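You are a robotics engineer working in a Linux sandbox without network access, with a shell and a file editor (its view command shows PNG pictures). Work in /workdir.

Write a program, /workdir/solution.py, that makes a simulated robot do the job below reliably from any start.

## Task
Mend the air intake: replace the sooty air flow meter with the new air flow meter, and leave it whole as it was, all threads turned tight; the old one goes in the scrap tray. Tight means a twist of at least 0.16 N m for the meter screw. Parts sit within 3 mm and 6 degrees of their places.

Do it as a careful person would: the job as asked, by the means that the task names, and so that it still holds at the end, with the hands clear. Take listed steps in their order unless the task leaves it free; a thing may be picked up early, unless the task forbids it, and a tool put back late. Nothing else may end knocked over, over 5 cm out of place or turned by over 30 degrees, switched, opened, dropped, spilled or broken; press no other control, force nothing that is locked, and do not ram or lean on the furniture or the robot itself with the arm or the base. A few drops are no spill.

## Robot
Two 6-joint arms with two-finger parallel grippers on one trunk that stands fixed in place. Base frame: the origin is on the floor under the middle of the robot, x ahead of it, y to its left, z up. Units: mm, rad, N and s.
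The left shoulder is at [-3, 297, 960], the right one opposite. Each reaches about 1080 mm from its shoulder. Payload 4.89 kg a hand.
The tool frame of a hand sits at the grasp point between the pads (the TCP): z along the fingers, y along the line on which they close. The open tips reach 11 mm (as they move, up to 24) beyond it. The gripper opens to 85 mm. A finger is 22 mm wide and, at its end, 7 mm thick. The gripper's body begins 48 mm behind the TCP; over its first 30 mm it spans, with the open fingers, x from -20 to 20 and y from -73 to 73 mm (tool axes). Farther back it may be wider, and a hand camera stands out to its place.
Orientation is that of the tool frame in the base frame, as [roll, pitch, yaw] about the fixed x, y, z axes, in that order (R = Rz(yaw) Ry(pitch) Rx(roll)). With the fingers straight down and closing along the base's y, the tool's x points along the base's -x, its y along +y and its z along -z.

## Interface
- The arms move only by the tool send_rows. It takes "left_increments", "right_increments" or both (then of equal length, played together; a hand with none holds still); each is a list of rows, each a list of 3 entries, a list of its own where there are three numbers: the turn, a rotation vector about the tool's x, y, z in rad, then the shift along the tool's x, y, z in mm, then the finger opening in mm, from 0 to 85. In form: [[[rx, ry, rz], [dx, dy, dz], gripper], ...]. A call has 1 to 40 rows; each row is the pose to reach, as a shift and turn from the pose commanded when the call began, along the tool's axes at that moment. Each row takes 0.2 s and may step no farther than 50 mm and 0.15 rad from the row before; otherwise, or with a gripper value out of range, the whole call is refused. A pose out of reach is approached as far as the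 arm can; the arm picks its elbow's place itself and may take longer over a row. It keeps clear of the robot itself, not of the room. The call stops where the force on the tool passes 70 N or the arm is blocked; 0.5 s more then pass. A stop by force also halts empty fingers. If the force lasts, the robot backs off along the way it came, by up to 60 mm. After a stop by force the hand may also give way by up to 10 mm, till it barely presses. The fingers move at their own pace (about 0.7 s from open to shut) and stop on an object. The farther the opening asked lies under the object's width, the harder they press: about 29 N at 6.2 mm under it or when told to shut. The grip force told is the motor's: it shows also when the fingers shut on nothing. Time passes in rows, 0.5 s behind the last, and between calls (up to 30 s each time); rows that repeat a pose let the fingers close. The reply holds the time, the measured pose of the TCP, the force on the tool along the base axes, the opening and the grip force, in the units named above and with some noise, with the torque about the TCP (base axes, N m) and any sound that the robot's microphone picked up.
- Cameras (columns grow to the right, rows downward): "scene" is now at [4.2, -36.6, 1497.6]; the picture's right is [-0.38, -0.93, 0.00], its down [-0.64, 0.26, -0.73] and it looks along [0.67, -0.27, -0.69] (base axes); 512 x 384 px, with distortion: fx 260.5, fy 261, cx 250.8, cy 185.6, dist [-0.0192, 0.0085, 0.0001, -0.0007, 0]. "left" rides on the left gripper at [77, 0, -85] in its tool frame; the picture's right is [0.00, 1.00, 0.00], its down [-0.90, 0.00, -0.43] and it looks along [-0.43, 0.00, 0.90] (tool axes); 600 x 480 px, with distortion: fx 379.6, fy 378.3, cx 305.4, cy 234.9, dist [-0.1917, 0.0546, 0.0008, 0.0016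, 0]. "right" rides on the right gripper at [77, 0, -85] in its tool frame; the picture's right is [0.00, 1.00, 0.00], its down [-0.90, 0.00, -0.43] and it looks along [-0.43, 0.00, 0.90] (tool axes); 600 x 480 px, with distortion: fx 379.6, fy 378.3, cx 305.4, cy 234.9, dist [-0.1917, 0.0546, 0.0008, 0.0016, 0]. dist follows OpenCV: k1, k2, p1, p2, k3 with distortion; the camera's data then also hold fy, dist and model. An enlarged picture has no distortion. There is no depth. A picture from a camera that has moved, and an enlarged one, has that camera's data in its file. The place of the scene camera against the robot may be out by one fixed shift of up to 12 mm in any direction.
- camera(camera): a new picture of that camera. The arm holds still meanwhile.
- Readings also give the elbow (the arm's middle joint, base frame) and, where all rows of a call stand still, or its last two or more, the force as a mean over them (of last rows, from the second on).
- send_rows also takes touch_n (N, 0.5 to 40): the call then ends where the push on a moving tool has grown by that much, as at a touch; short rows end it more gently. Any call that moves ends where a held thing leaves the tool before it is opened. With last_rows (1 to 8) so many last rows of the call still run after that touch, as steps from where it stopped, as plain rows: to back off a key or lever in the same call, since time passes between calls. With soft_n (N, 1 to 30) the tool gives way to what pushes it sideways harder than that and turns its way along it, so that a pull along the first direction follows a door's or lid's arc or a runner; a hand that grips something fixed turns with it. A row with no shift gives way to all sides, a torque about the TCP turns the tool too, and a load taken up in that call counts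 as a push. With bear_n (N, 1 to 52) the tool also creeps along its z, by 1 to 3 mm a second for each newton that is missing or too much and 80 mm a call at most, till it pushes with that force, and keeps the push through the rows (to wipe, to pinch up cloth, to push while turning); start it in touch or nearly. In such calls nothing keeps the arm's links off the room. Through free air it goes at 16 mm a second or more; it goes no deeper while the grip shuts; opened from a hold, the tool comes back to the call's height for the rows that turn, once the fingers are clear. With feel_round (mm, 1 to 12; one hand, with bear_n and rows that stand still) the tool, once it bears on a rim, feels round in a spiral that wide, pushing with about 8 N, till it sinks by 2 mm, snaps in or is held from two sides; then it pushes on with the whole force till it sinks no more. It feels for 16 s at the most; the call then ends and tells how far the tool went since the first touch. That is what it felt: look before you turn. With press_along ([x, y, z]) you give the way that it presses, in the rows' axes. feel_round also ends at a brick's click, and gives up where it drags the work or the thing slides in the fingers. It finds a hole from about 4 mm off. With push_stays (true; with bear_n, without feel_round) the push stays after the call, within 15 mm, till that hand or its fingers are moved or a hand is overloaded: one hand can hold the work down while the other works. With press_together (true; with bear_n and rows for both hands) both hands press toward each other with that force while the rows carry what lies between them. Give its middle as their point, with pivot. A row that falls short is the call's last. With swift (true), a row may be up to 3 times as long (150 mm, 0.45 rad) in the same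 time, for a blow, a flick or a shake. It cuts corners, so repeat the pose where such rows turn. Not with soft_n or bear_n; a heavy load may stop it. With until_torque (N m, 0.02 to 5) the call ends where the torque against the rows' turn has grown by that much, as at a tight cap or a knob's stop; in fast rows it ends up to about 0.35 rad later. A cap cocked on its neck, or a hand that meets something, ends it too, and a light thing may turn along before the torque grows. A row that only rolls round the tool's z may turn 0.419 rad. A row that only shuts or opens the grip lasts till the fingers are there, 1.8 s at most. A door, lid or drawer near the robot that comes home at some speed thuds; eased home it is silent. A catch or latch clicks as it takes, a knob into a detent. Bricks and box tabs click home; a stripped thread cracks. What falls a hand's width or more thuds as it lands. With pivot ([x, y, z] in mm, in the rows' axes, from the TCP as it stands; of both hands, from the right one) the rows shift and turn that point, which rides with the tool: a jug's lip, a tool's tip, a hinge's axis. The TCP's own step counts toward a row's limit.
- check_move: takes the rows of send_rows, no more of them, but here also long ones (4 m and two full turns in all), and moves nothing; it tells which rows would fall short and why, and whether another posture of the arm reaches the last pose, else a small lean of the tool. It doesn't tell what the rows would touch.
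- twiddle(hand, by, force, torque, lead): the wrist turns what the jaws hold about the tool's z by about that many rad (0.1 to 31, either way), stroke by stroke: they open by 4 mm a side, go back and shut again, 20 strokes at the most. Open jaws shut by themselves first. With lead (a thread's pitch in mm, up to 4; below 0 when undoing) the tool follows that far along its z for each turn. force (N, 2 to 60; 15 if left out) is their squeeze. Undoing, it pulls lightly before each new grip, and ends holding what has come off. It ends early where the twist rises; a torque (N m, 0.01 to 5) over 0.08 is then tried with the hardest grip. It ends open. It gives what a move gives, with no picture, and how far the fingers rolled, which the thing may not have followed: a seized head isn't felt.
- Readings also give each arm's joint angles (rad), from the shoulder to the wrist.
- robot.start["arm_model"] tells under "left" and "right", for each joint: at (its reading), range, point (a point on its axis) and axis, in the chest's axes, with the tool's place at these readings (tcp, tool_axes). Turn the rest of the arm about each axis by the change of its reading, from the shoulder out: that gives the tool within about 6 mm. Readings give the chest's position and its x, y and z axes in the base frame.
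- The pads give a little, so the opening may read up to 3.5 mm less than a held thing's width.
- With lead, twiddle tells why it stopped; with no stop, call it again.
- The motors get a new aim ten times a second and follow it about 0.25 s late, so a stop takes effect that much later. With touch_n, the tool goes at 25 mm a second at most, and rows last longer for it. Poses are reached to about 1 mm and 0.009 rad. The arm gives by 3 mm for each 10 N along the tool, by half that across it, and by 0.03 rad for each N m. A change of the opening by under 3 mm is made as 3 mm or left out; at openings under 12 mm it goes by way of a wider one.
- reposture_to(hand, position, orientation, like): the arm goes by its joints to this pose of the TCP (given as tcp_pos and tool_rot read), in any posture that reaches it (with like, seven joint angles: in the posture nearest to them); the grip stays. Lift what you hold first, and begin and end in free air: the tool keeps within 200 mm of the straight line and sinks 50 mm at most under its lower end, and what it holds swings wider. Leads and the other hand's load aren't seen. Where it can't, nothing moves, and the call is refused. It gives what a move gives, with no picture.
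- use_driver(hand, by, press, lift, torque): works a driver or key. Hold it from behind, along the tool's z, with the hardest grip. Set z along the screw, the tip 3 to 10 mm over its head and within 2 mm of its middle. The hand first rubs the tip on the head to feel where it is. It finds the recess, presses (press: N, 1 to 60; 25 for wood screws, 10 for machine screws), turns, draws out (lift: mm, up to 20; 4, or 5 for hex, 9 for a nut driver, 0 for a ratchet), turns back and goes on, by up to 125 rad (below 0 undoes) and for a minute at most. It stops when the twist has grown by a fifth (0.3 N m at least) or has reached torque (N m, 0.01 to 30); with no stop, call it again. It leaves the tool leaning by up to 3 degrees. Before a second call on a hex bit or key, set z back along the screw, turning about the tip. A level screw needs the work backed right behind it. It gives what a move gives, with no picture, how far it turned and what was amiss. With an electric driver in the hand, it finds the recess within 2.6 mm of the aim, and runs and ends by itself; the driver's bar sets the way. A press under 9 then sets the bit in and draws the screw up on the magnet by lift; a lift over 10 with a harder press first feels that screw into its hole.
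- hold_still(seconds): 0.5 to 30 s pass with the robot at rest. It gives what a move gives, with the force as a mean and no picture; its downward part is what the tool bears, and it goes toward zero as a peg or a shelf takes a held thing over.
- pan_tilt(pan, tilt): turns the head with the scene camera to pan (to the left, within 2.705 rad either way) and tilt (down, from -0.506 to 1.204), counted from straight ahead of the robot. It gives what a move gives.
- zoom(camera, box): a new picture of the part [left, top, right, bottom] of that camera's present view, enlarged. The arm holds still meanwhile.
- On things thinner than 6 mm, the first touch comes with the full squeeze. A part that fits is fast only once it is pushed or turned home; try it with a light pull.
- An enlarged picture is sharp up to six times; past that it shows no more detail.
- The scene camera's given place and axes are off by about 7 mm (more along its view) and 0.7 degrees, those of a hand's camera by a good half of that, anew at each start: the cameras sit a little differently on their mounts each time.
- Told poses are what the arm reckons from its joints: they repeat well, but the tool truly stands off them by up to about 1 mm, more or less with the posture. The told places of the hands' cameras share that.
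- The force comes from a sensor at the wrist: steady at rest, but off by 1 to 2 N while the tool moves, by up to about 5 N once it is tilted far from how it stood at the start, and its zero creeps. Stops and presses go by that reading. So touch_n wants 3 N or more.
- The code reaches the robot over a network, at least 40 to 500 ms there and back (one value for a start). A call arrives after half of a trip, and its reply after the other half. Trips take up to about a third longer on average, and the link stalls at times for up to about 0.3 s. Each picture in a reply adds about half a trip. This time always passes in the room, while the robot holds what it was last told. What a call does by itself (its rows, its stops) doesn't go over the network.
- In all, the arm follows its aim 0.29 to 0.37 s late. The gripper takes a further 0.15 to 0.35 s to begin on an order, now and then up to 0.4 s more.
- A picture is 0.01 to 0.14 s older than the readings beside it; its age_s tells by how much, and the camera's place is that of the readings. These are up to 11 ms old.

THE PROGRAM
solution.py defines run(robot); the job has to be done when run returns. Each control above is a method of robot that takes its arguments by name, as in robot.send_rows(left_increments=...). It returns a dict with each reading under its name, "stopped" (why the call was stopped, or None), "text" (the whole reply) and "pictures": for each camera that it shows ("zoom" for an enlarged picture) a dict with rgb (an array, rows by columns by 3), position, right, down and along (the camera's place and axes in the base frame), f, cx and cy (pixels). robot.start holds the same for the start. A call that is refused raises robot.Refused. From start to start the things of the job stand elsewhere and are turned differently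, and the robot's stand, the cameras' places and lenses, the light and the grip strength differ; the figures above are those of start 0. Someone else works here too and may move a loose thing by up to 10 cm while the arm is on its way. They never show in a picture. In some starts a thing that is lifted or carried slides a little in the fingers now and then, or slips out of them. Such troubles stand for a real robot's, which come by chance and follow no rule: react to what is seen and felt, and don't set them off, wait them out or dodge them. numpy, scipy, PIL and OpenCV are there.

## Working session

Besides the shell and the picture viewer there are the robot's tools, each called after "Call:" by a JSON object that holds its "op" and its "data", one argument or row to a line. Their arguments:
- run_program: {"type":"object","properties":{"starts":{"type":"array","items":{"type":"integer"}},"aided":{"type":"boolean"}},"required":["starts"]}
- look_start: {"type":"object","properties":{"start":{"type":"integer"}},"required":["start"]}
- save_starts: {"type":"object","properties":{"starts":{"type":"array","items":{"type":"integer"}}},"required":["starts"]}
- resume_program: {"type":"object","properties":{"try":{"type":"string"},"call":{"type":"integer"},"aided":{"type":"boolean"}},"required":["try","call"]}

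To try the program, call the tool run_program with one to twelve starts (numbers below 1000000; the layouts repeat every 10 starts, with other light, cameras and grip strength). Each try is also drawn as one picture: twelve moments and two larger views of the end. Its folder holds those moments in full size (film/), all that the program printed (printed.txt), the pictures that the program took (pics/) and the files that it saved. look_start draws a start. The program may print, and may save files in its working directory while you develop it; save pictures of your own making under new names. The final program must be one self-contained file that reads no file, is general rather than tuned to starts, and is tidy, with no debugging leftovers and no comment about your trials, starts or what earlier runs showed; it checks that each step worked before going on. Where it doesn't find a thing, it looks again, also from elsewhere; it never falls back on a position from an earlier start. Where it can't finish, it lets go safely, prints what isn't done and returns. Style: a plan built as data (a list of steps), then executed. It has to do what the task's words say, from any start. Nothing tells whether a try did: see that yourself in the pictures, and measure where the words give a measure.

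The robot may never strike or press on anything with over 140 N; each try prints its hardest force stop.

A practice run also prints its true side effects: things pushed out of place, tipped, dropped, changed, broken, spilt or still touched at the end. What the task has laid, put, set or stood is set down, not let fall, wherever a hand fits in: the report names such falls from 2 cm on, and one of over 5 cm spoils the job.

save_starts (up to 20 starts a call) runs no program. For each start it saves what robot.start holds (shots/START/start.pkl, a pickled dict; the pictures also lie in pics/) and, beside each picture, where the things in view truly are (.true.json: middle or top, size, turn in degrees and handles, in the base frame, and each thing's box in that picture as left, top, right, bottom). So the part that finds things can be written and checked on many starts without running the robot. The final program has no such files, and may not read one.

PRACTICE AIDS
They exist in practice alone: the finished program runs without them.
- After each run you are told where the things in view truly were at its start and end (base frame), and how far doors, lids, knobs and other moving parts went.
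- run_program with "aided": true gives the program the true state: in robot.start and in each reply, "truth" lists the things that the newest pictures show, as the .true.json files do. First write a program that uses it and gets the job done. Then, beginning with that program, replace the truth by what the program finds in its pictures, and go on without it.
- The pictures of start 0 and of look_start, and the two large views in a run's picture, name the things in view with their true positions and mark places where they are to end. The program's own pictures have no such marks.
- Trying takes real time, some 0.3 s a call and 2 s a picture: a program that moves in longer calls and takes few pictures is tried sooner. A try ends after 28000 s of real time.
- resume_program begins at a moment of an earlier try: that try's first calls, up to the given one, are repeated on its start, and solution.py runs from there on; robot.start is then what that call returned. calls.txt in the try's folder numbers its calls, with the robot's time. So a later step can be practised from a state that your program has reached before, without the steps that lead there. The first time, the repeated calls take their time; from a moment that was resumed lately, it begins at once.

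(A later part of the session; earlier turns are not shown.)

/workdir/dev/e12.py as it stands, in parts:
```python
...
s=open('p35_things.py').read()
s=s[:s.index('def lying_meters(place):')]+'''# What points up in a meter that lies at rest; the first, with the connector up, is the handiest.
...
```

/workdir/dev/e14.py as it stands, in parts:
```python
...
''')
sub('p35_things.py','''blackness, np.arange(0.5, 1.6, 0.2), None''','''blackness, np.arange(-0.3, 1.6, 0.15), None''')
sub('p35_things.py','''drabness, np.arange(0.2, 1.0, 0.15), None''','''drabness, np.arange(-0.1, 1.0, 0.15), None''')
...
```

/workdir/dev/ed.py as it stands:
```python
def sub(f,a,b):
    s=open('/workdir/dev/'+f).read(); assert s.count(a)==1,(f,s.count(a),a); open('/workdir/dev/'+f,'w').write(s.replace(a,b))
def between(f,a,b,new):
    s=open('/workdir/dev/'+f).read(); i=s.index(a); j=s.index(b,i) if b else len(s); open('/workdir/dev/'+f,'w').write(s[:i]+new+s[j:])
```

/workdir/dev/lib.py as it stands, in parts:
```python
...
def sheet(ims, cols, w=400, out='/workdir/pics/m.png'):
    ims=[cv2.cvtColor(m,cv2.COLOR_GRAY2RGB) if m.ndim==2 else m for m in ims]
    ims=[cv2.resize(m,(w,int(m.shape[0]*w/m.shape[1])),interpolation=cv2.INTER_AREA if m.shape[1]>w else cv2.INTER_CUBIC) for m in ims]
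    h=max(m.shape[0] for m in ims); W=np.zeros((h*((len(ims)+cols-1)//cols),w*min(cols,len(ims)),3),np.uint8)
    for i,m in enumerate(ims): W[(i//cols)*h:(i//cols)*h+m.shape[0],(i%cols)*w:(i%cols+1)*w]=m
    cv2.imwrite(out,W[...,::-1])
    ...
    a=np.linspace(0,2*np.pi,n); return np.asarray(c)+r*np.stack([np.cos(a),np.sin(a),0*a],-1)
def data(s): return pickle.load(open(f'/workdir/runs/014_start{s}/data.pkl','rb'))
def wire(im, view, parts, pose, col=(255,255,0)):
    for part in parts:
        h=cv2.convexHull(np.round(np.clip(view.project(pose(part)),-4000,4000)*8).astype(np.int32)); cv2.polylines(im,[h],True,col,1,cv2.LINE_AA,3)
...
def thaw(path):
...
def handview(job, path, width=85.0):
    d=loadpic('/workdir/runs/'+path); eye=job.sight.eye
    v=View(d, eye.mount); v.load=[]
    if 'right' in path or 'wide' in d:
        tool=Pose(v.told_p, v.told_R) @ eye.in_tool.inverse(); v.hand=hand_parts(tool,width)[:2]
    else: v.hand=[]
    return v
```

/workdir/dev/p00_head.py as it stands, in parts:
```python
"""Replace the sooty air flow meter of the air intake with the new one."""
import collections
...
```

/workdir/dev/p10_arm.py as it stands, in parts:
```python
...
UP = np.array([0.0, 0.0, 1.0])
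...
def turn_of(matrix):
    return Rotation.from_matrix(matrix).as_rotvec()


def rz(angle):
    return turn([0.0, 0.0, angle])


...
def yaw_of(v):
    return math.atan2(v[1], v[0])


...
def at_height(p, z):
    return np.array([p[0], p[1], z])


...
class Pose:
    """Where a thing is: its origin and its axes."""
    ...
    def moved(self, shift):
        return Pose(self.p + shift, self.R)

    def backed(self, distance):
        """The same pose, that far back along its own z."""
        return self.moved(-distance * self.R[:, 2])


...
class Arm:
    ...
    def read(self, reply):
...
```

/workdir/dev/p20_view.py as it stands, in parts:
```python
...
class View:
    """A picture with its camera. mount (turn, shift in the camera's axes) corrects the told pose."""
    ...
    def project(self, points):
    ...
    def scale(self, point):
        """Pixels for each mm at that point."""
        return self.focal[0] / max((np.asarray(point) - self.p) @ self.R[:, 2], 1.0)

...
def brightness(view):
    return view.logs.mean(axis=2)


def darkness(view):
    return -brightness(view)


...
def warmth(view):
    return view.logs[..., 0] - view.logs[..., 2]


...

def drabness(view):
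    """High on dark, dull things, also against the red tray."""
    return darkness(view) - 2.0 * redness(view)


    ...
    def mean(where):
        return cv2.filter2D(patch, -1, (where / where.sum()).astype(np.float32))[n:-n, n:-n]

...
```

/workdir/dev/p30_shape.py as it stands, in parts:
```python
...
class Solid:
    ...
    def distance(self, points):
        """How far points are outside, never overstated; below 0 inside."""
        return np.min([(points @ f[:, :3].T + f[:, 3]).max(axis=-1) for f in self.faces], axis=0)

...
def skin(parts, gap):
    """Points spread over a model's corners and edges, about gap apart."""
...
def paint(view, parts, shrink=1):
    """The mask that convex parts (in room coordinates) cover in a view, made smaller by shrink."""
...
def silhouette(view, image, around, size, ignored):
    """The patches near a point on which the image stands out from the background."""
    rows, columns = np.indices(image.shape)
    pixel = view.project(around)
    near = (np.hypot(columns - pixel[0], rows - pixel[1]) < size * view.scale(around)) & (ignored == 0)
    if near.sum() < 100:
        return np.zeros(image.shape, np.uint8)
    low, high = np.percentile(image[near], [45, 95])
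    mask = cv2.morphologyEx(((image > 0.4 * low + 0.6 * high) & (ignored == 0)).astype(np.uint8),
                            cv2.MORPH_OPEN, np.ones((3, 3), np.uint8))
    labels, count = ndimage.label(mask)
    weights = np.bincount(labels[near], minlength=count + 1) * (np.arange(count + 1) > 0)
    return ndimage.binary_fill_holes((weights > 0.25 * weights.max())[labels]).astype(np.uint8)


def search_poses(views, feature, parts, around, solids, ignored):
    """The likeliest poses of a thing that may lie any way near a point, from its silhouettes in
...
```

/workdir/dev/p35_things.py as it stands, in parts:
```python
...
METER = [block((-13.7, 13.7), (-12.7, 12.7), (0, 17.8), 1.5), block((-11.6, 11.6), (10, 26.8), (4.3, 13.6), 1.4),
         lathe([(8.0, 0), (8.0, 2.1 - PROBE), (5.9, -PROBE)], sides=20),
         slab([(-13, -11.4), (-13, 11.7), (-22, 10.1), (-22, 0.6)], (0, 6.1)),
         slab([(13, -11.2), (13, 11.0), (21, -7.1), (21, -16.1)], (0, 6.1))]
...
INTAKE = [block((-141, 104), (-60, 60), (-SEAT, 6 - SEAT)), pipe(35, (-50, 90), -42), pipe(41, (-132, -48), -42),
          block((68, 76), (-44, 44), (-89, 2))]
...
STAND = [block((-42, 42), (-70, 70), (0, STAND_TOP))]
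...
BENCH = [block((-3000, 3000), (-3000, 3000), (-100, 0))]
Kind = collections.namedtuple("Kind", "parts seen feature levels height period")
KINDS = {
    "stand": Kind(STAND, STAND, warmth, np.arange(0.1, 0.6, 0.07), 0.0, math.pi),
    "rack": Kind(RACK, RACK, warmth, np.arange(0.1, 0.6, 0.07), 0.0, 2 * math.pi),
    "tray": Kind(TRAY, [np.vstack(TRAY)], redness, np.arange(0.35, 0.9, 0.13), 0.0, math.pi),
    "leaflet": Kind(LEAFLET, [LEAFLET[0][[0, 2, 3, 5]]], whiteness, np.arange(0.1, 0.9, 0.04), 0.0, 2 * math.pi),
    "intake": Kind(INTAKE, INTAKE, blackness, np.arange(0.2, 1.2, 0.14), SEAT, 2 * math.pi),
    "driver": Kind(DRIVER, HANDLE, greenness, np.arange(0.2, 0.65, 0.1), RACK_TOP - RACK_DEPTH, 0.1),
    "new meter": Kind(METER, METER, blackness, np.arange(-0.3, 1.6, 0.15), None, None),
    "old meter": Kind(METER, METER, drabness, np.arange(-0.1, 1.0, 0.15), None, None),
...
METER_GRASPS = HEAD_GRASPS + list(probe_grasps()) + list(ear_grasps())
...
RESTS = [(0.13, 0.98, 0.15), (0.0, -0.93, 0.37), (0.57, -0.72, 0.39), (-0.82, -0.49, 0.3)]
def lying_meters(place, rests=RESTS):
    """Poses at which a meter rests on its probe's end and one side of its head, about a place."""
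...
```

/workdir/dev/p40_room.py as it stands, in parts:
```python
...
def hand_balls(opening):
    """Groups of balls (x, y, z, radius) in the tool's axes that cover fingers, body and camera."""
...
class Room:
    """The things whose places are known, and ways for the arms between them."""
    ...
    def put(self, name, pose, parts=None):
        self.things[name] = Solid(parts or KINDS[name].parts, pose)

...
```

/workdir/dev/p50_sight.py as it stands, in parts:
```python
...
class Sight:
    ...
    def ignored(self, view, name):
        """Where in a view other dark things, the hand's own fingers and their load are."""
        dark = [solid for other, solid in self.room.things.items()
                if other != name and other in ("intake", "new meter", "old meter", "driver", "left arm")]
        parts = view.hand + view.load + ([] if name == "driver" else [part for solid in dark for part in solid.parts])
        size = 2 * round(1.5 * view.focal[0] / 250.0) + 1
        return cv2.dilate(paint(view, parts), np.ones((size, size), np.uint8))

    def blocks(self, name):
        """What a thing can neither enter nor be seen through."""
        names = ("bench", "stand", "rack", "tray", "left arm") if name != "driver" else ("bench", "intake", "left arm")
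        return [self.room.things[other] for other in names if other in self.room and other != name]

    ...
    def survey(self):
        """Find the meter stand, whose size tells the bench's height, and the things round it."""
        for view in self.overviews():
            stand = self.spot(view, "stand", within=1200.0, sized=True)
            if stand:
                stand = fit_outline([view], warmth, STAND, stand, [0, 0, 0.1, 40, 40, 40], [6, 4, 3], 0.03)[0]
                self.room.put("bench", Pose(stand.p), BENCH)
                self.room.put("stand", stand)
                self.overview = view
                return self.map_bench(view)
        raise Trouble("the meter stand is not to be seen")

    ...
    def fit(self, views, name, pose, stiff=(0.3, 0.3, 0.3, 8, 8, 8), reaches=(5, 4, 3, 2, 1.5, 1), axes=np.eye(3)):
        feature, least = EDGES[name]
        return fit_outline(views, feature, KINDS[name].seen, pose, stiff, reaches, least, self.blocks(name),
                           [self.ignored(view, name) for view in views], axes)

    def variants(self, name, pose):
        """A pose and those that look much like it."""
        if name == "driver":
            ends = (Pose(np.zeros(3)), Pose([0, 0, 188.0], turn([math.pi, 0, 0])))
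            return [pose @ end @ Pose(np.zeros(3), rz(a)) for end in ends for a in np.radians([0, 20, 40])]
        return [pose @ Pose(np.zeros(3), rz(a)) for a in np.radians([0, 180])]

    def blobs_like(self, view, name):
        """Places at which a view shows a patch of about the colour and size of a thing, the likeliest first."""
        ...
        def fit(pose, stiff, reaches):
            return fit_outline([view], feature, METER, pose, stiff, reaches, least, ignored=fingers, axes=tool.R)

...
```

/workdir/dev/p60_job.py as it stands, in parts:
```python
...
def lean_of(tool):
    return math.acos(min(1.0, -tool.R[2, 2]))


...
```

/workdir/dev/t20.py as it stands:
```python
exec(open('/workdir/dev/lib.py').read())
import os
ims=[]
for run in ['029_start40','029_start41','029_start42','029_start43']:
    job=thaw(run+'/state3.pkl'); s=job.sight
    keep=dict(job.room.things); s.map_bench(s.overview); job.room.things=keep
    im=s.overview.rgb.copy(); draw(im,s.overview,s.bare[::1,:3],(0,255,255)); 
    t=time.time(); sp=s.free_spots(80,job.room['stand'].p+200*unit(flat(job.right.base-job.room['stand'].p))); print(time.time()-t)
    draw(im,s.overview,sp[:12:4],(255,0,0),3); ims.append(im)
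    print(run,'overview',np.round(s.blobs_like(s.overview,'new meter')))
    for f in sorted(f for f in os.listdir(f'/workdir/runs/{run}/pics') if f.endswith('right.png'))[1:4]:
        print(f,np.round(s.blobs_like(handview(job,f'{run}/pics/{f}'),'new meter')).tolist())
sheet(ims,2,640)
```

View /workdir/pics/m.png

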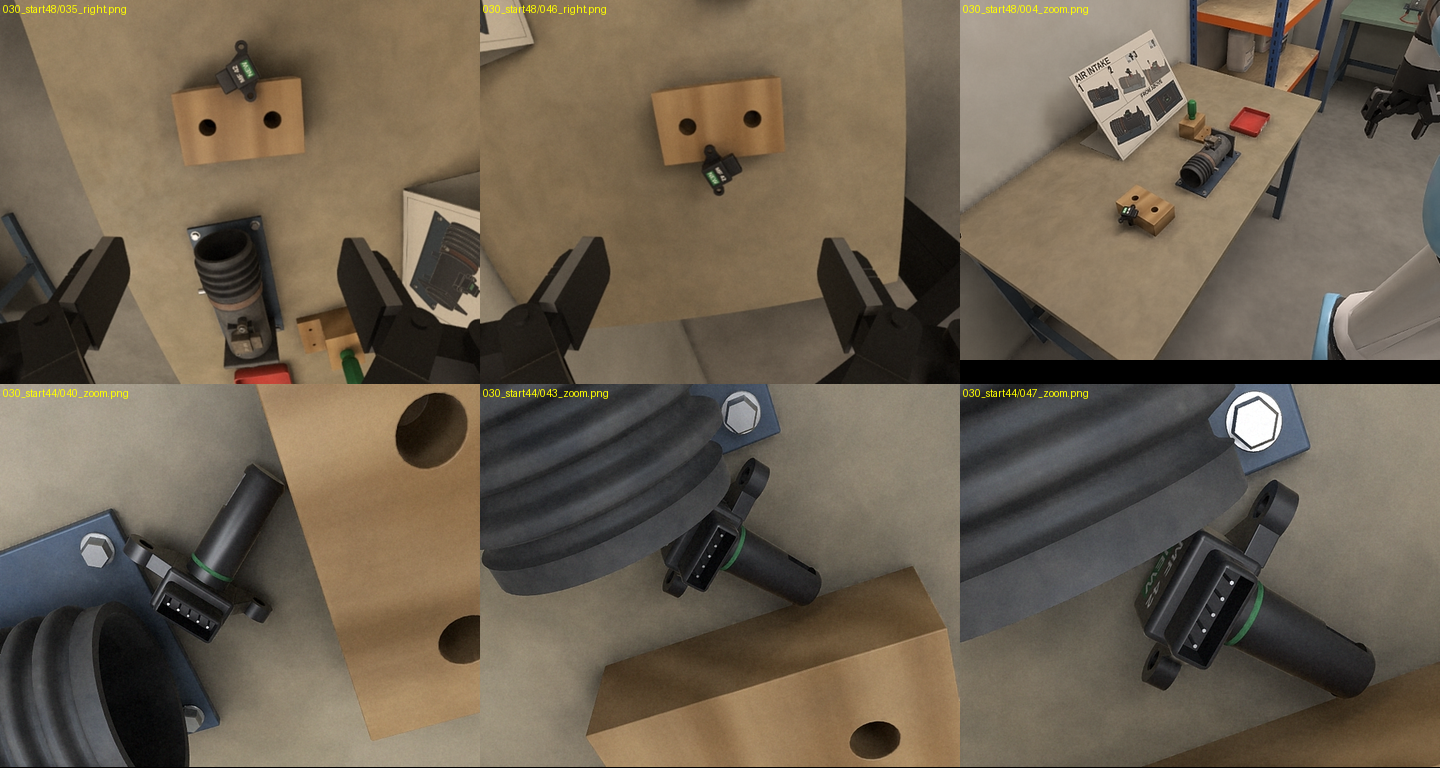

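```bash
cd /workdir/dev; cat > t22.py <<'EOF'
exec(open('/workdir/dev/lib.py').read())
run='030_start48'; job=thaw(run+'/state3.pkl'); s=job.sight; name='new meter'; kind=KINDS[name]
for f in ('035_right','046_right'): print(s.blobs_like(handview(job,f'{run}/pics/{f}.png'),name))
place=s.blobs_like(handview(job,f'{run}/pics/035_right.png'),name)[0]
views=[handview(job,f'{run}/pics/{n}_zoom.png') for n in ('038','040','043')]
ig=[s.ignored(v,name) for v in views]
gs=search_poses(views, kind.feature, kind.seen, place, s.blocks(name), ig); print(gs)
ims=[]
for v in views:
    im=v.rgb.copy()
    for g,c in zip(gs,((255,255,0),(0,255,255),(255,0,255))): wire(im,v,METER,g,c)
    ims.append(im)
size=np.linalg.norm(skin(METER,8.0)-skin(METER,8.0).mean(0),axis=1).max()
ims+=[255*silhouette(v,kind.feature(v),place,size,m) for v,m in zip(views,ig)]
sheet(ims,3,480)
EOF
python3 t22.py
```

```text
[array([630.538,  12.306, 765.503])]
[array([620.479,  19.721, 765.503])]
[P([623.635  13.628 782.573] y-72.4 t13.6), P([623.297  15.47  778.676] y75.0 t129.7), P([626.484   8.162 780.04 ] y-160.2 t121.1)]
```

View /workdir/pics/m.png

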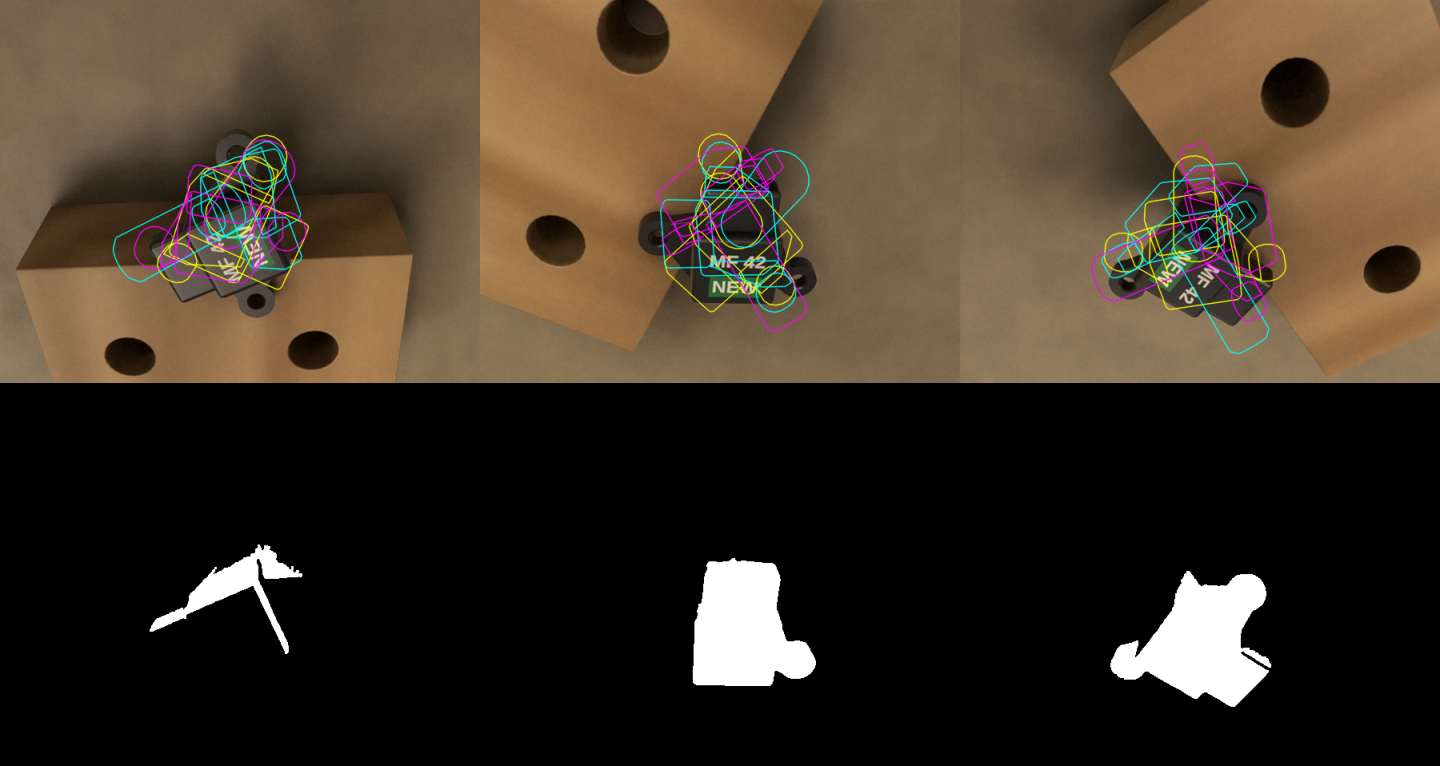

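```bash
cd /workdir/dev; cat > t23.py <<'EOF'
exec(open('/workdir/dev/lib.py').read())
d=data(24); print(type(d), d.keys() if isinstance(d,dict) else len(d))
for k,v in d.items(): print(k, type(v), (len(v) if hasattr(v,'__len__') else ''), str(v)[:200].replace('\n',' '))
EOF
python3 t23.py; ls ../runs/014_start24; cat t12.py | head -40
```

```text
<class 'dict'> dict_keys(['T', 'scene', 'stand_top_wide', 'stand_top', 'holes', 'new', 'intake_wide', 'intake', 'screws', 'driver', 'tray'])
T <class 'dict'> 8 {'new air flow meter': {'name': 'new air flow meter', 'centre': [706.0, -135.0, 757.0], 'size': [62.0, 45.0, 62.0], 'yaw': 83.0, 'tilt': 81, 'foot_top_z': [727.0, 787.0]}, 'meter screw': {'name': 'met
scene <class 'list'> 2 [{'position': array([  10.2,  -20.3, 1499.3]), 'right': array([-0.206, -0.979,  0.   ]), 'down': array([-0.658,  0.139, -0.74 ]), 'along': array([ 0.724, -0.152, -0.673]), 'f': 202.6, 'cx': 250.8, 'cy
stand_top_wide <class 'list'> 1 [{'position': array([ 560.9, -132.7, 1109.6]), 'right': array([-0.5  ,  0.866, -0.002]), 'down': array([0.747, 0.432, 0.505]), 'along': array([ 0.438,  0.251, -0.863]), 'f': 379.6, 'cx': 305.4, 'cy': 
stand_top <class 'list'> 1 [{'position': array([ 560.9, -132.7, 1109.5]), 'right': array([-0.5  ,  0.866, -0.002]), 'down': array([0.747, 0.432, 0.505]), 'along': array([ 0.438,  0.251, -0.863]), 'f': 585.3, 'cx': 296.4, 'cy': 
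holes <class 'list'> 6 [{'position': array([ 527.2, -151.8,  945.8]), 'right': array([-0.5  ,  0.866, -0.003]), 'down': array([0.491, 0.286, 0.823]), 'along': array([ 0.713,  0.41 , -0.569]), 'f': 805.5, 'cx': 296.2, 'cy': 
new <class 'list'> 4 [{'position': array([ 632.6, -178.4,  991.6]), 'right': array([-0.502,  0.865,  0.002]), 'down': array([0.746, 0.431, 0.508]), 'along': array([ 0.438,  0.256, -0.862]), 'f': 948.0, 'cx': 299.4, 'cy': 
intake_wide <class 'list'> 1 [{'position': array([ 764.7, -268.7, 1080.3]), 'right': array([-0.26 ,  0.966,  0.001]), 'down': array([0.786, 0.211, 0.581]), 'along': array([ 0.561,  0.152, -0.814]), 'f': 379.6, 'cx': 305.4, 'cy': 
intake <class 'list'> 1 [{'position': array([ 764.5, -268.9, 1080.6]), 'right': array([-0.26 ,  0.966,  0.001]), 'down': array([0.785, 0.211, 0.582]), 'along': array([ 0.562,  0.152, -0.813]), 'f': 580.1, 'cx': 300.9, 'cy': 
screws <class 'list'> 2 [{'position': array([ 856.2, -243.8, 1014.4]), 'right': array([-0.94 , -0.342, -0.001]), 'down': array([-0.33 ,  0.906,  0.265]), 'along': array([-0.09 ,  0.25 , -0.964]), 'f': 921.7, 'cx': 297.3, 'cy
driver <class 'list'> 3 [{'position': array([ 853.1, -231.8,  983. ]), 'right': array([ 0.423,  0.906, -0.001]), 'down': array([ 0.375, -0.174,  0.91 ]), 'along': array([ 0.825, -0.386, -0.414]), 'f': 913.4, 'cx': 298.9, 'cy
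tray <class 'list'> 1 [{'position': array([ 781.2, -499.4,  998.2]), 'right': array([-0.,  1.,  0.]), 'down': array([0.701, 0.   , 0.714]), 'along': array([ 0.714,  0.001, -0.701]), 'f': 610.8, 'cx': 299.5, 'cy': 373.0, 'a
calls.txt
data.pkl
film
film.png
pics
printed.txt
solution.py
exec(open('lib.py').read())
S=[]
names='rf ca z0 z1 z2 r2 z3 r3 z4 r4 top r5 n0 n1 nz1 n2 nz2'.split()
x0=np.array([15.,.07,76,118,72,11.5,122,12.5,121,12.5,126,10,9,12,61,9.5,69])
def model(x):
    globals().update(dict(zip(names,x)))
    H=[(rf*math.cos(a),rf*math.sin(a)) for k in range(6) for a in (k*np.pi/3-ca,k*np.pi/3+ca)]
    return [np.vstack([slab(H,(z0,z1)),lathe([(r2,z2),(r3,z3)])]),lathe([(r4,z4),(r5,top)]),lathe([(n0,56),(n1,nz1),(n2,nz2)])]
for s in range(20,30):
    d=data(s); T=d['T']['green screwdriver']; m=np.load(f'mount{s}.npy')
    V=[View(p,m) for p in d['driver']]
    P=Pose(at_height(T['centre'],745),rz(np.radians(T['yaw'])))
    P,sh=fit_outline(V,greenness,model(x0),P,[0,0,0,3,3,0],[3,2,1],.05); S.append([V,P,T])
x=x0.copy(); f=greenness
for it,reach in enumerate([2,1.5,1,.8]):
    obs=[]
    for E in S:
        V,P,T=E; E[1],sh=fit_outline(V,f,model(x),P,[.01,.01,0,3,3,.5],[1.5,1],.05); P=E[1]; print(round(sh,2),end=' ')
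        for v in V:
            w,nr=outline(v,model(x),P,6,0); px=v.project(w); o,g=find_edges(f(v),px,nr,reach*v.scale(P.p),.05); obs.append((v,P,(px+nr*o[:,None])[g]))
    def res(y):
        parts=model(y); out=[(y-x0)*.3]
        for v,P,e in obs:
            D=[]
            for part in parts:
                q=v.project(P(part)); a=q[cv2.convexHull(q.astype(np.float32),returnPoints=False)[:,0]]; b=np.roll(a,-1,0)-a; n=b[:,::-1]*[1,-1]/(np.linalg.norm(b,axis=1,keepdims=True)+1e-9)
                D.append((e@n.T-(a*n).sum(1)).max(1))
            out.append(np.min(D,0)/v.scale(P.p))
        return np.concatenate(out)
    ft=least_squares(res,x,loss='cauchy',f_scale=.25,max_nfev=6,diff_step=1e-3); x=ft.x
    print('\n',' '.join(f'{n}={v:.2f}' for n,v in zip(names,x)),np.median(np.abs(ft.fun)))
for V,P,T in S:
    r=[fit_outline(V,f,model(x),P@Pose([0,0,0],rz(np.radians(a))),[.02,.02,.3,3,3,3],[2,1.5,1,.7,.5],.05) for a in (-25,-10,10,25)]
    print(T['yaw'],[(round(np.degrees(wrap(p.yaw-np.radians(T['yaw']),np.pi/3)),1),round(sh,2)) for p,sh in r],P([0,0,63])-T['centre'],np.degrees(P.tilt).round(1))
ims=[]
for i,j in ((0,0),(1,0),(8,1),(5,1),(6,2),(2,2)):
    v=S[i][0][j]; P=S[i][1]; im=v.rgb.copy()
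    for q in v.project(outline(v,model(x),P,5,0)[0]): im[int(round(q[1])),int(round(q[0]))]=(255,0,0)
    c=v.project(P([0,0,95])); ims.append(cv2.getRectSubPix(im,(150,300),(float(round(c[0]))+.5,float(round(c[1]))+.5)))
sheet(ims,6,330)
```

```bash
cd /workdir/dev; cat > t24.py <<'EOF'
# build labelled triples: (tag, views, room, true pose)
exec(open('/workdir/dev/lib.py').read())
import os
def true_pose(T):
    yaw=math.radians(T['yaw']); t=T['tilt']
    if t<10: R=rz(yaw)
    else:
        R=lying_meters(np.zeros(3),[RESTS[0] if t>75 else RESTS[2]])[0].R; R=rz(yaw-yaw_of(R[:,0]))@R
    c=np.array([-0.5,4.65,-13.1]); return Pose(np.array(T['centre'])-R@c,R)
sets=[]
def mk(room):
    s=object.__new__(Sight); s.room=room; return s
TT={s%10:data(s)['T'] for s in range(20,30)}
def room_of(T):
    r=Room(); r.put('bench',Pose([0,0,740.]),BENCH); st=T['meter stand']; r.put('stand',Pose(at_height(st['centre'],740.),rz(math.radians(st['yaw']))))
    o=T['sooty air flow meter']; R=rz(math.radians(-45)); seat=Pose(at_height(np.array(o['centre'])-R@[-.5,4.65,0],835.),R); r.put('intake',seat); r.put('old meter',seat); return r
for s in range(20,30):
    d=data(s); m=np.load(f'mount{s}.npy'); V=[View(p,m) for p in d['new']]
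    for v in V: v.hand=[]; v.load=[]
    sets.append([f'014_{s}',V[1:],room_of(d['T']),true_pose(d['T']['new air flow meter'])])
for run in sorted(os.listdir('/workdir/runs')):
    if run<'029' or not os.path.exists(f'/workdir/runs/{run}/state3.pkl'): continue
    s=int(run.split('start')[1]); job=thaw(run+'/state3.pkl'); P=true_pose(TT[s%10]['new air flow meter'])
    fs=sorted(f for f in os.listdir(f'/workdir/runs/{run}/pics') if f.endswith('.png')); rs=[f for f in fs if f.endswith('right.png')]
    for r in rs[2:4]:
        nxt=[f for f in fs if f>r][:3]
        if len(nxt)<3 or not all('zoom' in f for f in nxt): continue
        V=[handview(job,f'{run}/pics/{f}') for f in nxt]
        if all(np.linalg.norm(v.project(P.p)-v.size/2)<130 for v in V): sets.append([f'{run[:3]}_{s}_{r[:3]}',V,job.room,P])
out=[]
for tag,V,room,P in sets:
    Q,sh=mk(room).fit(V,'new meter',P,(.1,.1,.1,3,3,3),(3,2,1.5,1,1)); print(tag,Q,round(sh,2),np.linalg.norm(Q.p-P.p).round(1))
    if sh>.5: out.append((tag,[{k:x for k,x in v.__dict__.items() if k!='logs'} for v in V],{k:(s.pose.p,s.pose.R) for k,s in room.things.items() if 'arm' not in k},(Q.p,Q.R)))
pickle.dump(out,open('triples.pkl','wb'))
EOF
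python3 t24.py; cat >> lib.py <<'EOF'
def triples(path='/workdir/dev/triples.pkl'):
    for tag,V,things,P in pickle.load(open(path,'rb')):
        views=[]
        for d in V: v=object.__new__(View); v.__dict__.update(d); views.append(v)
        room=Room()
        for k,(p,R) in things.items(): room.put(k,Pose(p,R),BENCH if k=='bench' else None)
        s=object.__new__(Sight); s.room=room
        yield tag,views,s,Pose(*P)
EOF
```

```text
014_20 P([ 635.767 -181.551  789.885] y96.6 t3.8) 0.9 1.4
014_21 P([714.555 -73.335 790.582] y-2.0 t4.2) 0.85 2.0
014_22 P([902.823  49.316 764.555] y-133.6 t65.8) 0.84 2.1
014_23 P([ 634.232 -170.392  755.682] y-123.2 t81.3) 0.8 1.5
014_24 P([ 720.139 -135.801  754.935] y83.2 t81.1) 0.69 0.7
014_25 P([ 511.295 -127.181  754.99 ] y-25.1 t81.4) 0.74 0.8
014_26 P([571.751 -31.973 754.337] y-0.5 t81.1) 0.84 0.4
014_27 P([ 654.271 -102.623  755.075] y-102.9 t81.5) 0.82 1.0
014_28 P([628.04   14.877 789.442] y152.3 t5.4) 0.84 0.9
014_29 P([ 601.026 -218.821  754.348] y-40.9 t81.2) 0.8 0.4
029_41_029 P([714.44  -72.585 788.956] y-1.8 t4.2) 0.72 1.1
029_42_049 P([903.61   48.947 764.269] y-134.5 t65.6) 0.73 1.5
029_43_030 P([ 633.652 -171.095  753.161] y-123.0 t81.4) 0.77 1.4
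030_40_035 P([ 635.976 -181.021  790.275] y97.0 t3.7) 0.85 1.4
030_42_035 P([903.72   48.874 765.154] y-134.3 t65.7) 0.75 2.0
030_43_044 P([ 633.72  -171.122  752.973] y-122.6 t81.0) 0.74 1.6
030_44_035 P([ 719.115 -135.684  755.457] y82.6 t82.1) 0.65 1.1
030_46_035 P([571.653 -32.326 755.274] y-0.6 t81.3) 0.74 1.0
030_47_035 P([ 653.795 -102.596  754.449] y-103.1 t81.4) 0.74 0.3
030_48_035 P([627.368  15.036 789.545] y152.4 t5.8) 0.76 1.6
030_48_046 P([627.404  14.945 789.453] y152.4 t5.5) 0.74 1.5
030_49_035 P([ 601.263 -219.249  754.291] y-40.4 t81.3) 0.77 0.7
```

```bash
cd /workdir/dev; cat > t25.py <<'EOF'
exec(open('/workdir/dev/lib.py').read())
T=list(triples()); size=38.
def truth(v,s,P):
    m=paint(v,[P(p) for p in METER])
    ys,xs=np.nonzero(m); 
    # hidden by stand: approximate with the meter's middle depth
    return m
def seg(v,im,around,ig,a,lo=45,hi=95):
    rows, columns = np.indices(im.shape); pixel = v.project(around)
    near = (np.hypot(columns - pixel[0], rows - pixel[1]) < size * v.scale(around)) & (ig == 0)
    low, high = np.percentile(im[near], [lo, hi])
    mask = cv2.morphologyEx(((im > (1-a) * low + a * high) & (ig == 0)).astype(np.uint8), cv2.MORPH_OPEN, np.ones((3, 3), np.uint8))
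    labels, count = ndimage.label(mask)
    weights = np.bincount(labels[near], minlength=count + 1) * (np.arange(count + 1) > 0)
    return ndimage.binary_fill_holes((weights > 0.25 * weights.max())[labels])
def chroma(v,k,sig=2.0):
    rgb=cv2.GaussianBlur(v.rgb.astype(np.float32),(0,0),sig); L=np.log(rgb+k); return L[...,0]-L[...,2]
feats={}
for w in (2,4,8): feats[f'b{w}']=lambda v,w=w: -brightness(v)-w*warmth(v)
for w in (4,8,1000): feats[f'c{w}']=lambda v,w=w: -brightness(v)-w*chroma(v,2.0)
feats['rb']=lambda v: cv2.GaussianBlur(v.rgb[...,2].astype(np.float32)-v.rgb[...,0],(0,0),1.5)
D=[(tag,v,s,P,truth(v,s,P)>0,s.ignored(v,'new meter')) for tag,V,s,P in T for v in V]
for n,f in feats.items():
    ims=[f(v) for _,v,*_ in D]
    for lo,hi,a in ((45,95,.6),(45,90,.5),(30,85,.5),(30,85,.65),(45,85,.4)):
        io=[]
        for im,(tag,v,s,P,m,ig) in zip(ims,D):
            g=seg(v,im,P([0,2,-10]),ig,a,lo,hi); m=m&(ig==0); io.append((g&m).sum()/(g|m).sum())
        print(n,lo,hi,a,np.round(np.percentile(io,[0,5,25,50]),2))
EOF
python3 t25.py
```

```text
b2 45 95 0.6 [0.19 0.41 0.69 0.75]
b2 45 90 0.5 [0.29 0.59 0.81 0.85]
b2 30 85 0.5 [0.39 0.62 0.79 0.86]
b2 30 85 0.65 [0.38 0.58 0.8  0.84]
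b2 45 85 0.4 [0.38 0.61 0.79 0.86]
b4 45 95 0.6 [0.38 0.45 0.66 0.73]
b4 45 90 0.5 [0.57 0.66 0.8  0.84]
b4 30 85 0.5 [0.38 0.58 0.81 0.86]
b4 30 85 0.65 [0.58 0.63 0.78 0.82]
b4 45 85 0.4 [0.58 0.66 0.84 0.88]
b8 45 95 0.6 [0.36 0.44 0.6  0.71]
b8 45 90 0.5 [0.43 0.63 0.72 0.8 ]
b8 30 85 0.5 [0.16 0.53 0.78 0.84]
b8 30 85 0.65 [0.42 0.64 0.71 0.76]
b8 45 85 0.4 [0.51 0.67 0.79 0.85]
c4 45 95 0.6 [0.36 0.56 0.65 0.71]
c4 45 90 0.5 [0.52 0.66 0.79 0.85]
c4 30 85 0.5 [0.33 0.6  0.81 0.86]
c4 30 85 0.65 [0.57 0.67 0.77 0.81]
c4 45 85 0.4 [0.52 0.65 0.82 0.88]
c8 45 95 0.6 [0.36 0.43 0.59 0.68]
c8 45 90 0.5 [0.4  0.59 0.7  0.78]
c8 30 85 0.5 [0.11 0.41 0.76 0.83]
c8 30 85 0.65 [0.4  0.59 0.69 0.74]
c8 45 85 0.4 [0.4  0.66 0.78 0.84]
c1000 45 95 0.6 [0.29 0.34 0.5  0.6 ]
c1000 45 90 0.5 [0.08 0.2  0.55 0.67]
c1000 30 85 0.5 [0.08 0.13 0.45 0.69]
c1000 30 85 0.65 [0.07 0.19 0.55 0.65]
c1000 45 85 0.4 [0.08 0.2  0.61 0.73]
rb 45 95 0.6 [0.3  0.41 0.68 0.79]
rb 45 90 0.5 [0.55 0.61 0.78 0.85]
rb 30 85 0.5 [0.15 0.44 0.72 0.84]
rb 30 85 0.65 [0.57 0.62 0.8  0.85]
rb 45 85 0.4 [0.34 0.58 0.76 0.86]
```

```bash
cd /workdir/dev; cat > e17.py <<'EOF'
from ed import *
sub('p30_shape.py','''    low, high = np.percentile(image[near], [45, 95])
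    mask = cv2.morphologyEx(((image > 0.4 * low + 0.6 * high)''','''    low, high = np.percentile(image[near], [45, 85])
    mask = cv2.morphologyEx(((image > 0.6 * low + 0.4 * high)''')
sub('p20_view.py','''def drabness(view):''','''def greyness(view):
    """Like blackness, but high on black things even where they shine."""
    return darkness(view) - 4.0 * warmth(view)


def drabness(view):''')
EOF
python3 e17.py; cat > t26.py <<'EOF'
exec(open('/workdir/dev/lib.py').read())
rng=np.random.default_rng(0); name='new meter'
for tag,V,s,P in triples():
    line=tag
    for f in (greyness,blackness):
        place=at_height(P([0,2,-5]),765.)+[*rng.uniform(-10,10,2),0]
        gs=search_poses(V,f,METER,place,s.blocks(name),[s.ignored(v,name) for v in V])
        fits=[s.fit(V,name,p) for g in gs for p in s.variants(name,g)]
        ok=[np.linalg.norm(q.p-P.p)<2.5 and np.linalg.norm(turn_of(q.R.T@P.R))<.12 for q,_ in fits]
        line+=f"   {f.__name__} good {max([sh for (q,sh),o in zip(fits,ok) if o]+[0]):.2f} ({''.join('+' if o else '-' for o in ok)}) bad {max([sh for (q,sh),o in zip(fits,ok) if not o]+[0]):.2f}"
    print(line)
EOF
time python3 t26.py
```

```text
014_20   greyness good 0.89 (+-----) bad 0.28   blackness good 0.89 (+-----) bad 0.40
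014_21   greyness good 0.85 (+-+---) bad 0.23   blackness good 0.86 (+-+-+-) bad 0.25
014_22   greyness good 0.84 (+----+) bad 0.57   blackness good 0.84 (+-+---) bad 0.59
014_23   greyness good 0.79 (+----+) bad 0.53   blackness good 0.79 (+----+) bad 0.53
014_24   greyness good 0.69 (+--+--) bad 0.64   blackness good 0.69 (+-----) bad 0.65
014_25   greyness good 0.74 (+-----) bad 0.40   blackness good 0.74 (+---+-) bad 0.45
014_26   greyness good 0.84 (+--+--) bad 0.51   blackness good 0.84 (+--+--) bad 0.54
014_27   greyness good 0.81 (+--+--) bad 0.50   blackness good 0.81 (+--+--) bad 0.49
014_28   greyness good 0.84 (+-+-+-) bad 0.28   blackness good 0.84 (+-----) bad 0.30
014_29   greyness good 0.80 (+----+) bad 0.46   blackness good 0.79 (+-----) bad 0.47
029_41_029   greyness good 0.72 (+---+-) bad 0.22   blackness good 0.71 (+-+---) bad 0.21
029_42_049   greyness good 0.72 (+-----) bad 0.48   blackness good 0.73 (+-----) bad 0.52
029_43_030   greyness good 0.77 (+--++-) bad 0.44   blackness good 0.77 (+--++-) bad 0.46
030_40_035   greyness good 0.85 (+-----) bad 0.28   blackness good 0.85 (+-+---) bad 0.20
030_42_035   greyness good 0.75 (+-----) bad 0.56   blackness good 0.75 (+-----) bad 0.47
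030_43_044   greyness good 0.75 (+--++-) bad 0.46   blackness good 0.75 (+--++-) bad 0.46
030_44_035   greyness good 0.64 (+--+--) bad 0.52   blackness good 0.64 (+-----) bad 0.53
030_46_035   greyness good 0.74 (+--++-) bad 0.48   blackness good 0.74 (+--++-) bad 0.46
030_47_035   greyness good 0.75 (+----+) bad 0.46   blackness good 0.75 (+---+-) bad 0.46
030_48_035   greyness good 0.76 (+-----) bad 0.35   blackness good 0.76 (+-----) bad 0.20
030_48_046   greyness good 0.74 (+-+---) bad 0.19   blackness good 0.74 (+-----) bad 0.32
030_49_035   greyness good 0.77 (+--++-) bad 0.49   blackness good 0.77 (+--++-) bad 0.49
real	0m37.630s
user	0m42.787s
sys	0m0.625s
```

```bash
cd /workdir/dev; python3 - <<'EOF'
from ed import *
sub('p35_things.py','"new meter": Kind(METER, METER, blackness, np.arange(-0.3, 1.6, 0.15)','"new meter": Kind(METER, METER, greyness, np.arange(-0.4, 1.8, 0.15)')
EOF
python3 t20.py | grep -v '^0.0'; cat > t27.py <<'EOF'
exec(open('/workdir/dev/lib.py').read())
job=thaw('030_start44/state3.pkl'); room=job.room
P=[t for t in triples() if t[0]=='030_44_035'][0]; V=P[1]; pose=P[3]
def gaps(t,o):
    balls=np.vstack(hand_balls(o)); b=np.c_[t(balls[:,:3]),balls[:,3]]
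    return {k:float((s.distance(b[:,:3])-b[:,3]).min()) for k,s in room.things.items()}
for m in (14,8):
    rows=[]
    for g in METER_GRASPS:
        tool=pose@g.tool
        if lean_of(tool)>1.0: continue
        G=[gaps(t,o) for t,o in ((tool,g.width+2),(tool,g.width+m),(tool.backed(20),g.width+m),(tool.backed(55),g.width+m),(tool.moved(25*UP),g.width+m),(tool.moved(65*UP),g.width+m))]
        w={k:round(min(x[k] for x in G),1) for k in G[0]}
        rows.append((min(w.values()),g.width,g.tool.R[:,2].round(2),round(math.degrees(lean_of(tool))),{k:x for k,x in w.items() if x<6}))
    for r in sorted(rows,key=lambda r:-r[0])[:8]: print(m,r)
ims=[]
for v in V:
    im=v.rgb.copy(); wire(im,v,INTAKE,room['intake']); wire(im,v,STAND,room['stand'],(0,255,255)); ims.append(im)
sheet(ims,3,520)
EOF
python3 t27.py
```

```text
029_start40 overview []
007_right.png [[642.0, -200.0, 766.0], [600.0, -72.0, 766.0]]
029_right.png [[629.0, -180.0, 766.0]]
032_right.png [[639.0, -196.0, 766.0], [656.0, -165.0, 766.0]]
029_start41 overview [[757. -74. 764.]]
007_right.png [[727.0, -83.0, 764.0], [646.0, -7.0, 764.0], [1001.0, -287.0, 764.0]]
029_right.png [[716.0, -63.0, 764.0]]
048_right.png []
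029_start42 overview [[894.  42. 765.]]
007_right.png [[889.0, 56.0, 765.0]]
049_right.png [[896.0, 51.0, 765.0]]
029_start43 overview [[ 624. -165.  764.]]
007_right.png [[634.0, -165.0, 764.0]]
14 (-3.4, 16.0, array([ 0.12, -0.99,  0.  ]), 16, {'bench': 0.5, 'stand': -3.4})
14 (-3.4, 16.0, array([ 0.12, -0.99,  0.  ]), 16, {'bench': 0.5, 'stand': -3.4})
14 (-3.6, 6.2, array([ 0.6, -0.8,  0. ]), 45, {'bench': 0.8, 'intake': -3.6})
14 (-3.6, 6.2, array([ 0.6, -0.8,  0. ]), 45, {'bench': 0.8, 'intake': -3.6})
14 (-4.1, 6.2, array([ 0.12, -0.99,  0.  ]), 16, {'bench': -0.3, 'stand': -4.1, 'intake': 3.2})
14 (-4.1, 6.2, array([ 0.12, -0.99,  0.  ]), 16, {'bench': -0.3, 'stand': -4.1, 'intake': 3.2})
14 (-4.5, 16.0, array([ 0.37, -0.93,  0.  ]), 30, {'bench': -4.5, 'stand': 2.5})
14 (-4.5, 16.0, array([ 0.37, -0.93,  0.  ]), 30, {'bench': -4.5, 'stand': 2.5})
8 (-1.6, 16.0, array([ 0.12, -0.99,  0.  ]), 16, {'bench': 0.9, 'stand': -1.6})
8 (-1.6, 16.0, array([ 0.12, -0.99,  0.  ]), 16, {'bench': 0.9, 'stand': -1.6})
8 (-2.2, 6.2, array([ 0.6, -0.8,  0. ]), 45, {'bench': 1.2, 'intake': -2.2})
8 (-2.2, 6.2, array([ 0.6, -0.8,  0. ]), 45, {'bench': 1.2, 'intake': -2.2})
8 (-3.4, 16.0, array([ 0.37, -0.93,  0.  ]), 30, {'bench': -3.4, 'stand': 4.1})
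8 (-3.4, 16.0, array([ 0.37, -0.93,  0.  ]), 30, {'bench': -3.4, 'stand': 4.1})
8 (-3.4, 6.2, array([ 0.37, -0.93,  0.  ]), 30, {'bench': 3.6, 'intake': -3.4})
8 (-3.4, 6.2, array([ 0.37, -0.93,  0.  ]), 30, {'bench': 3.6, 'intake': -3.4})
```

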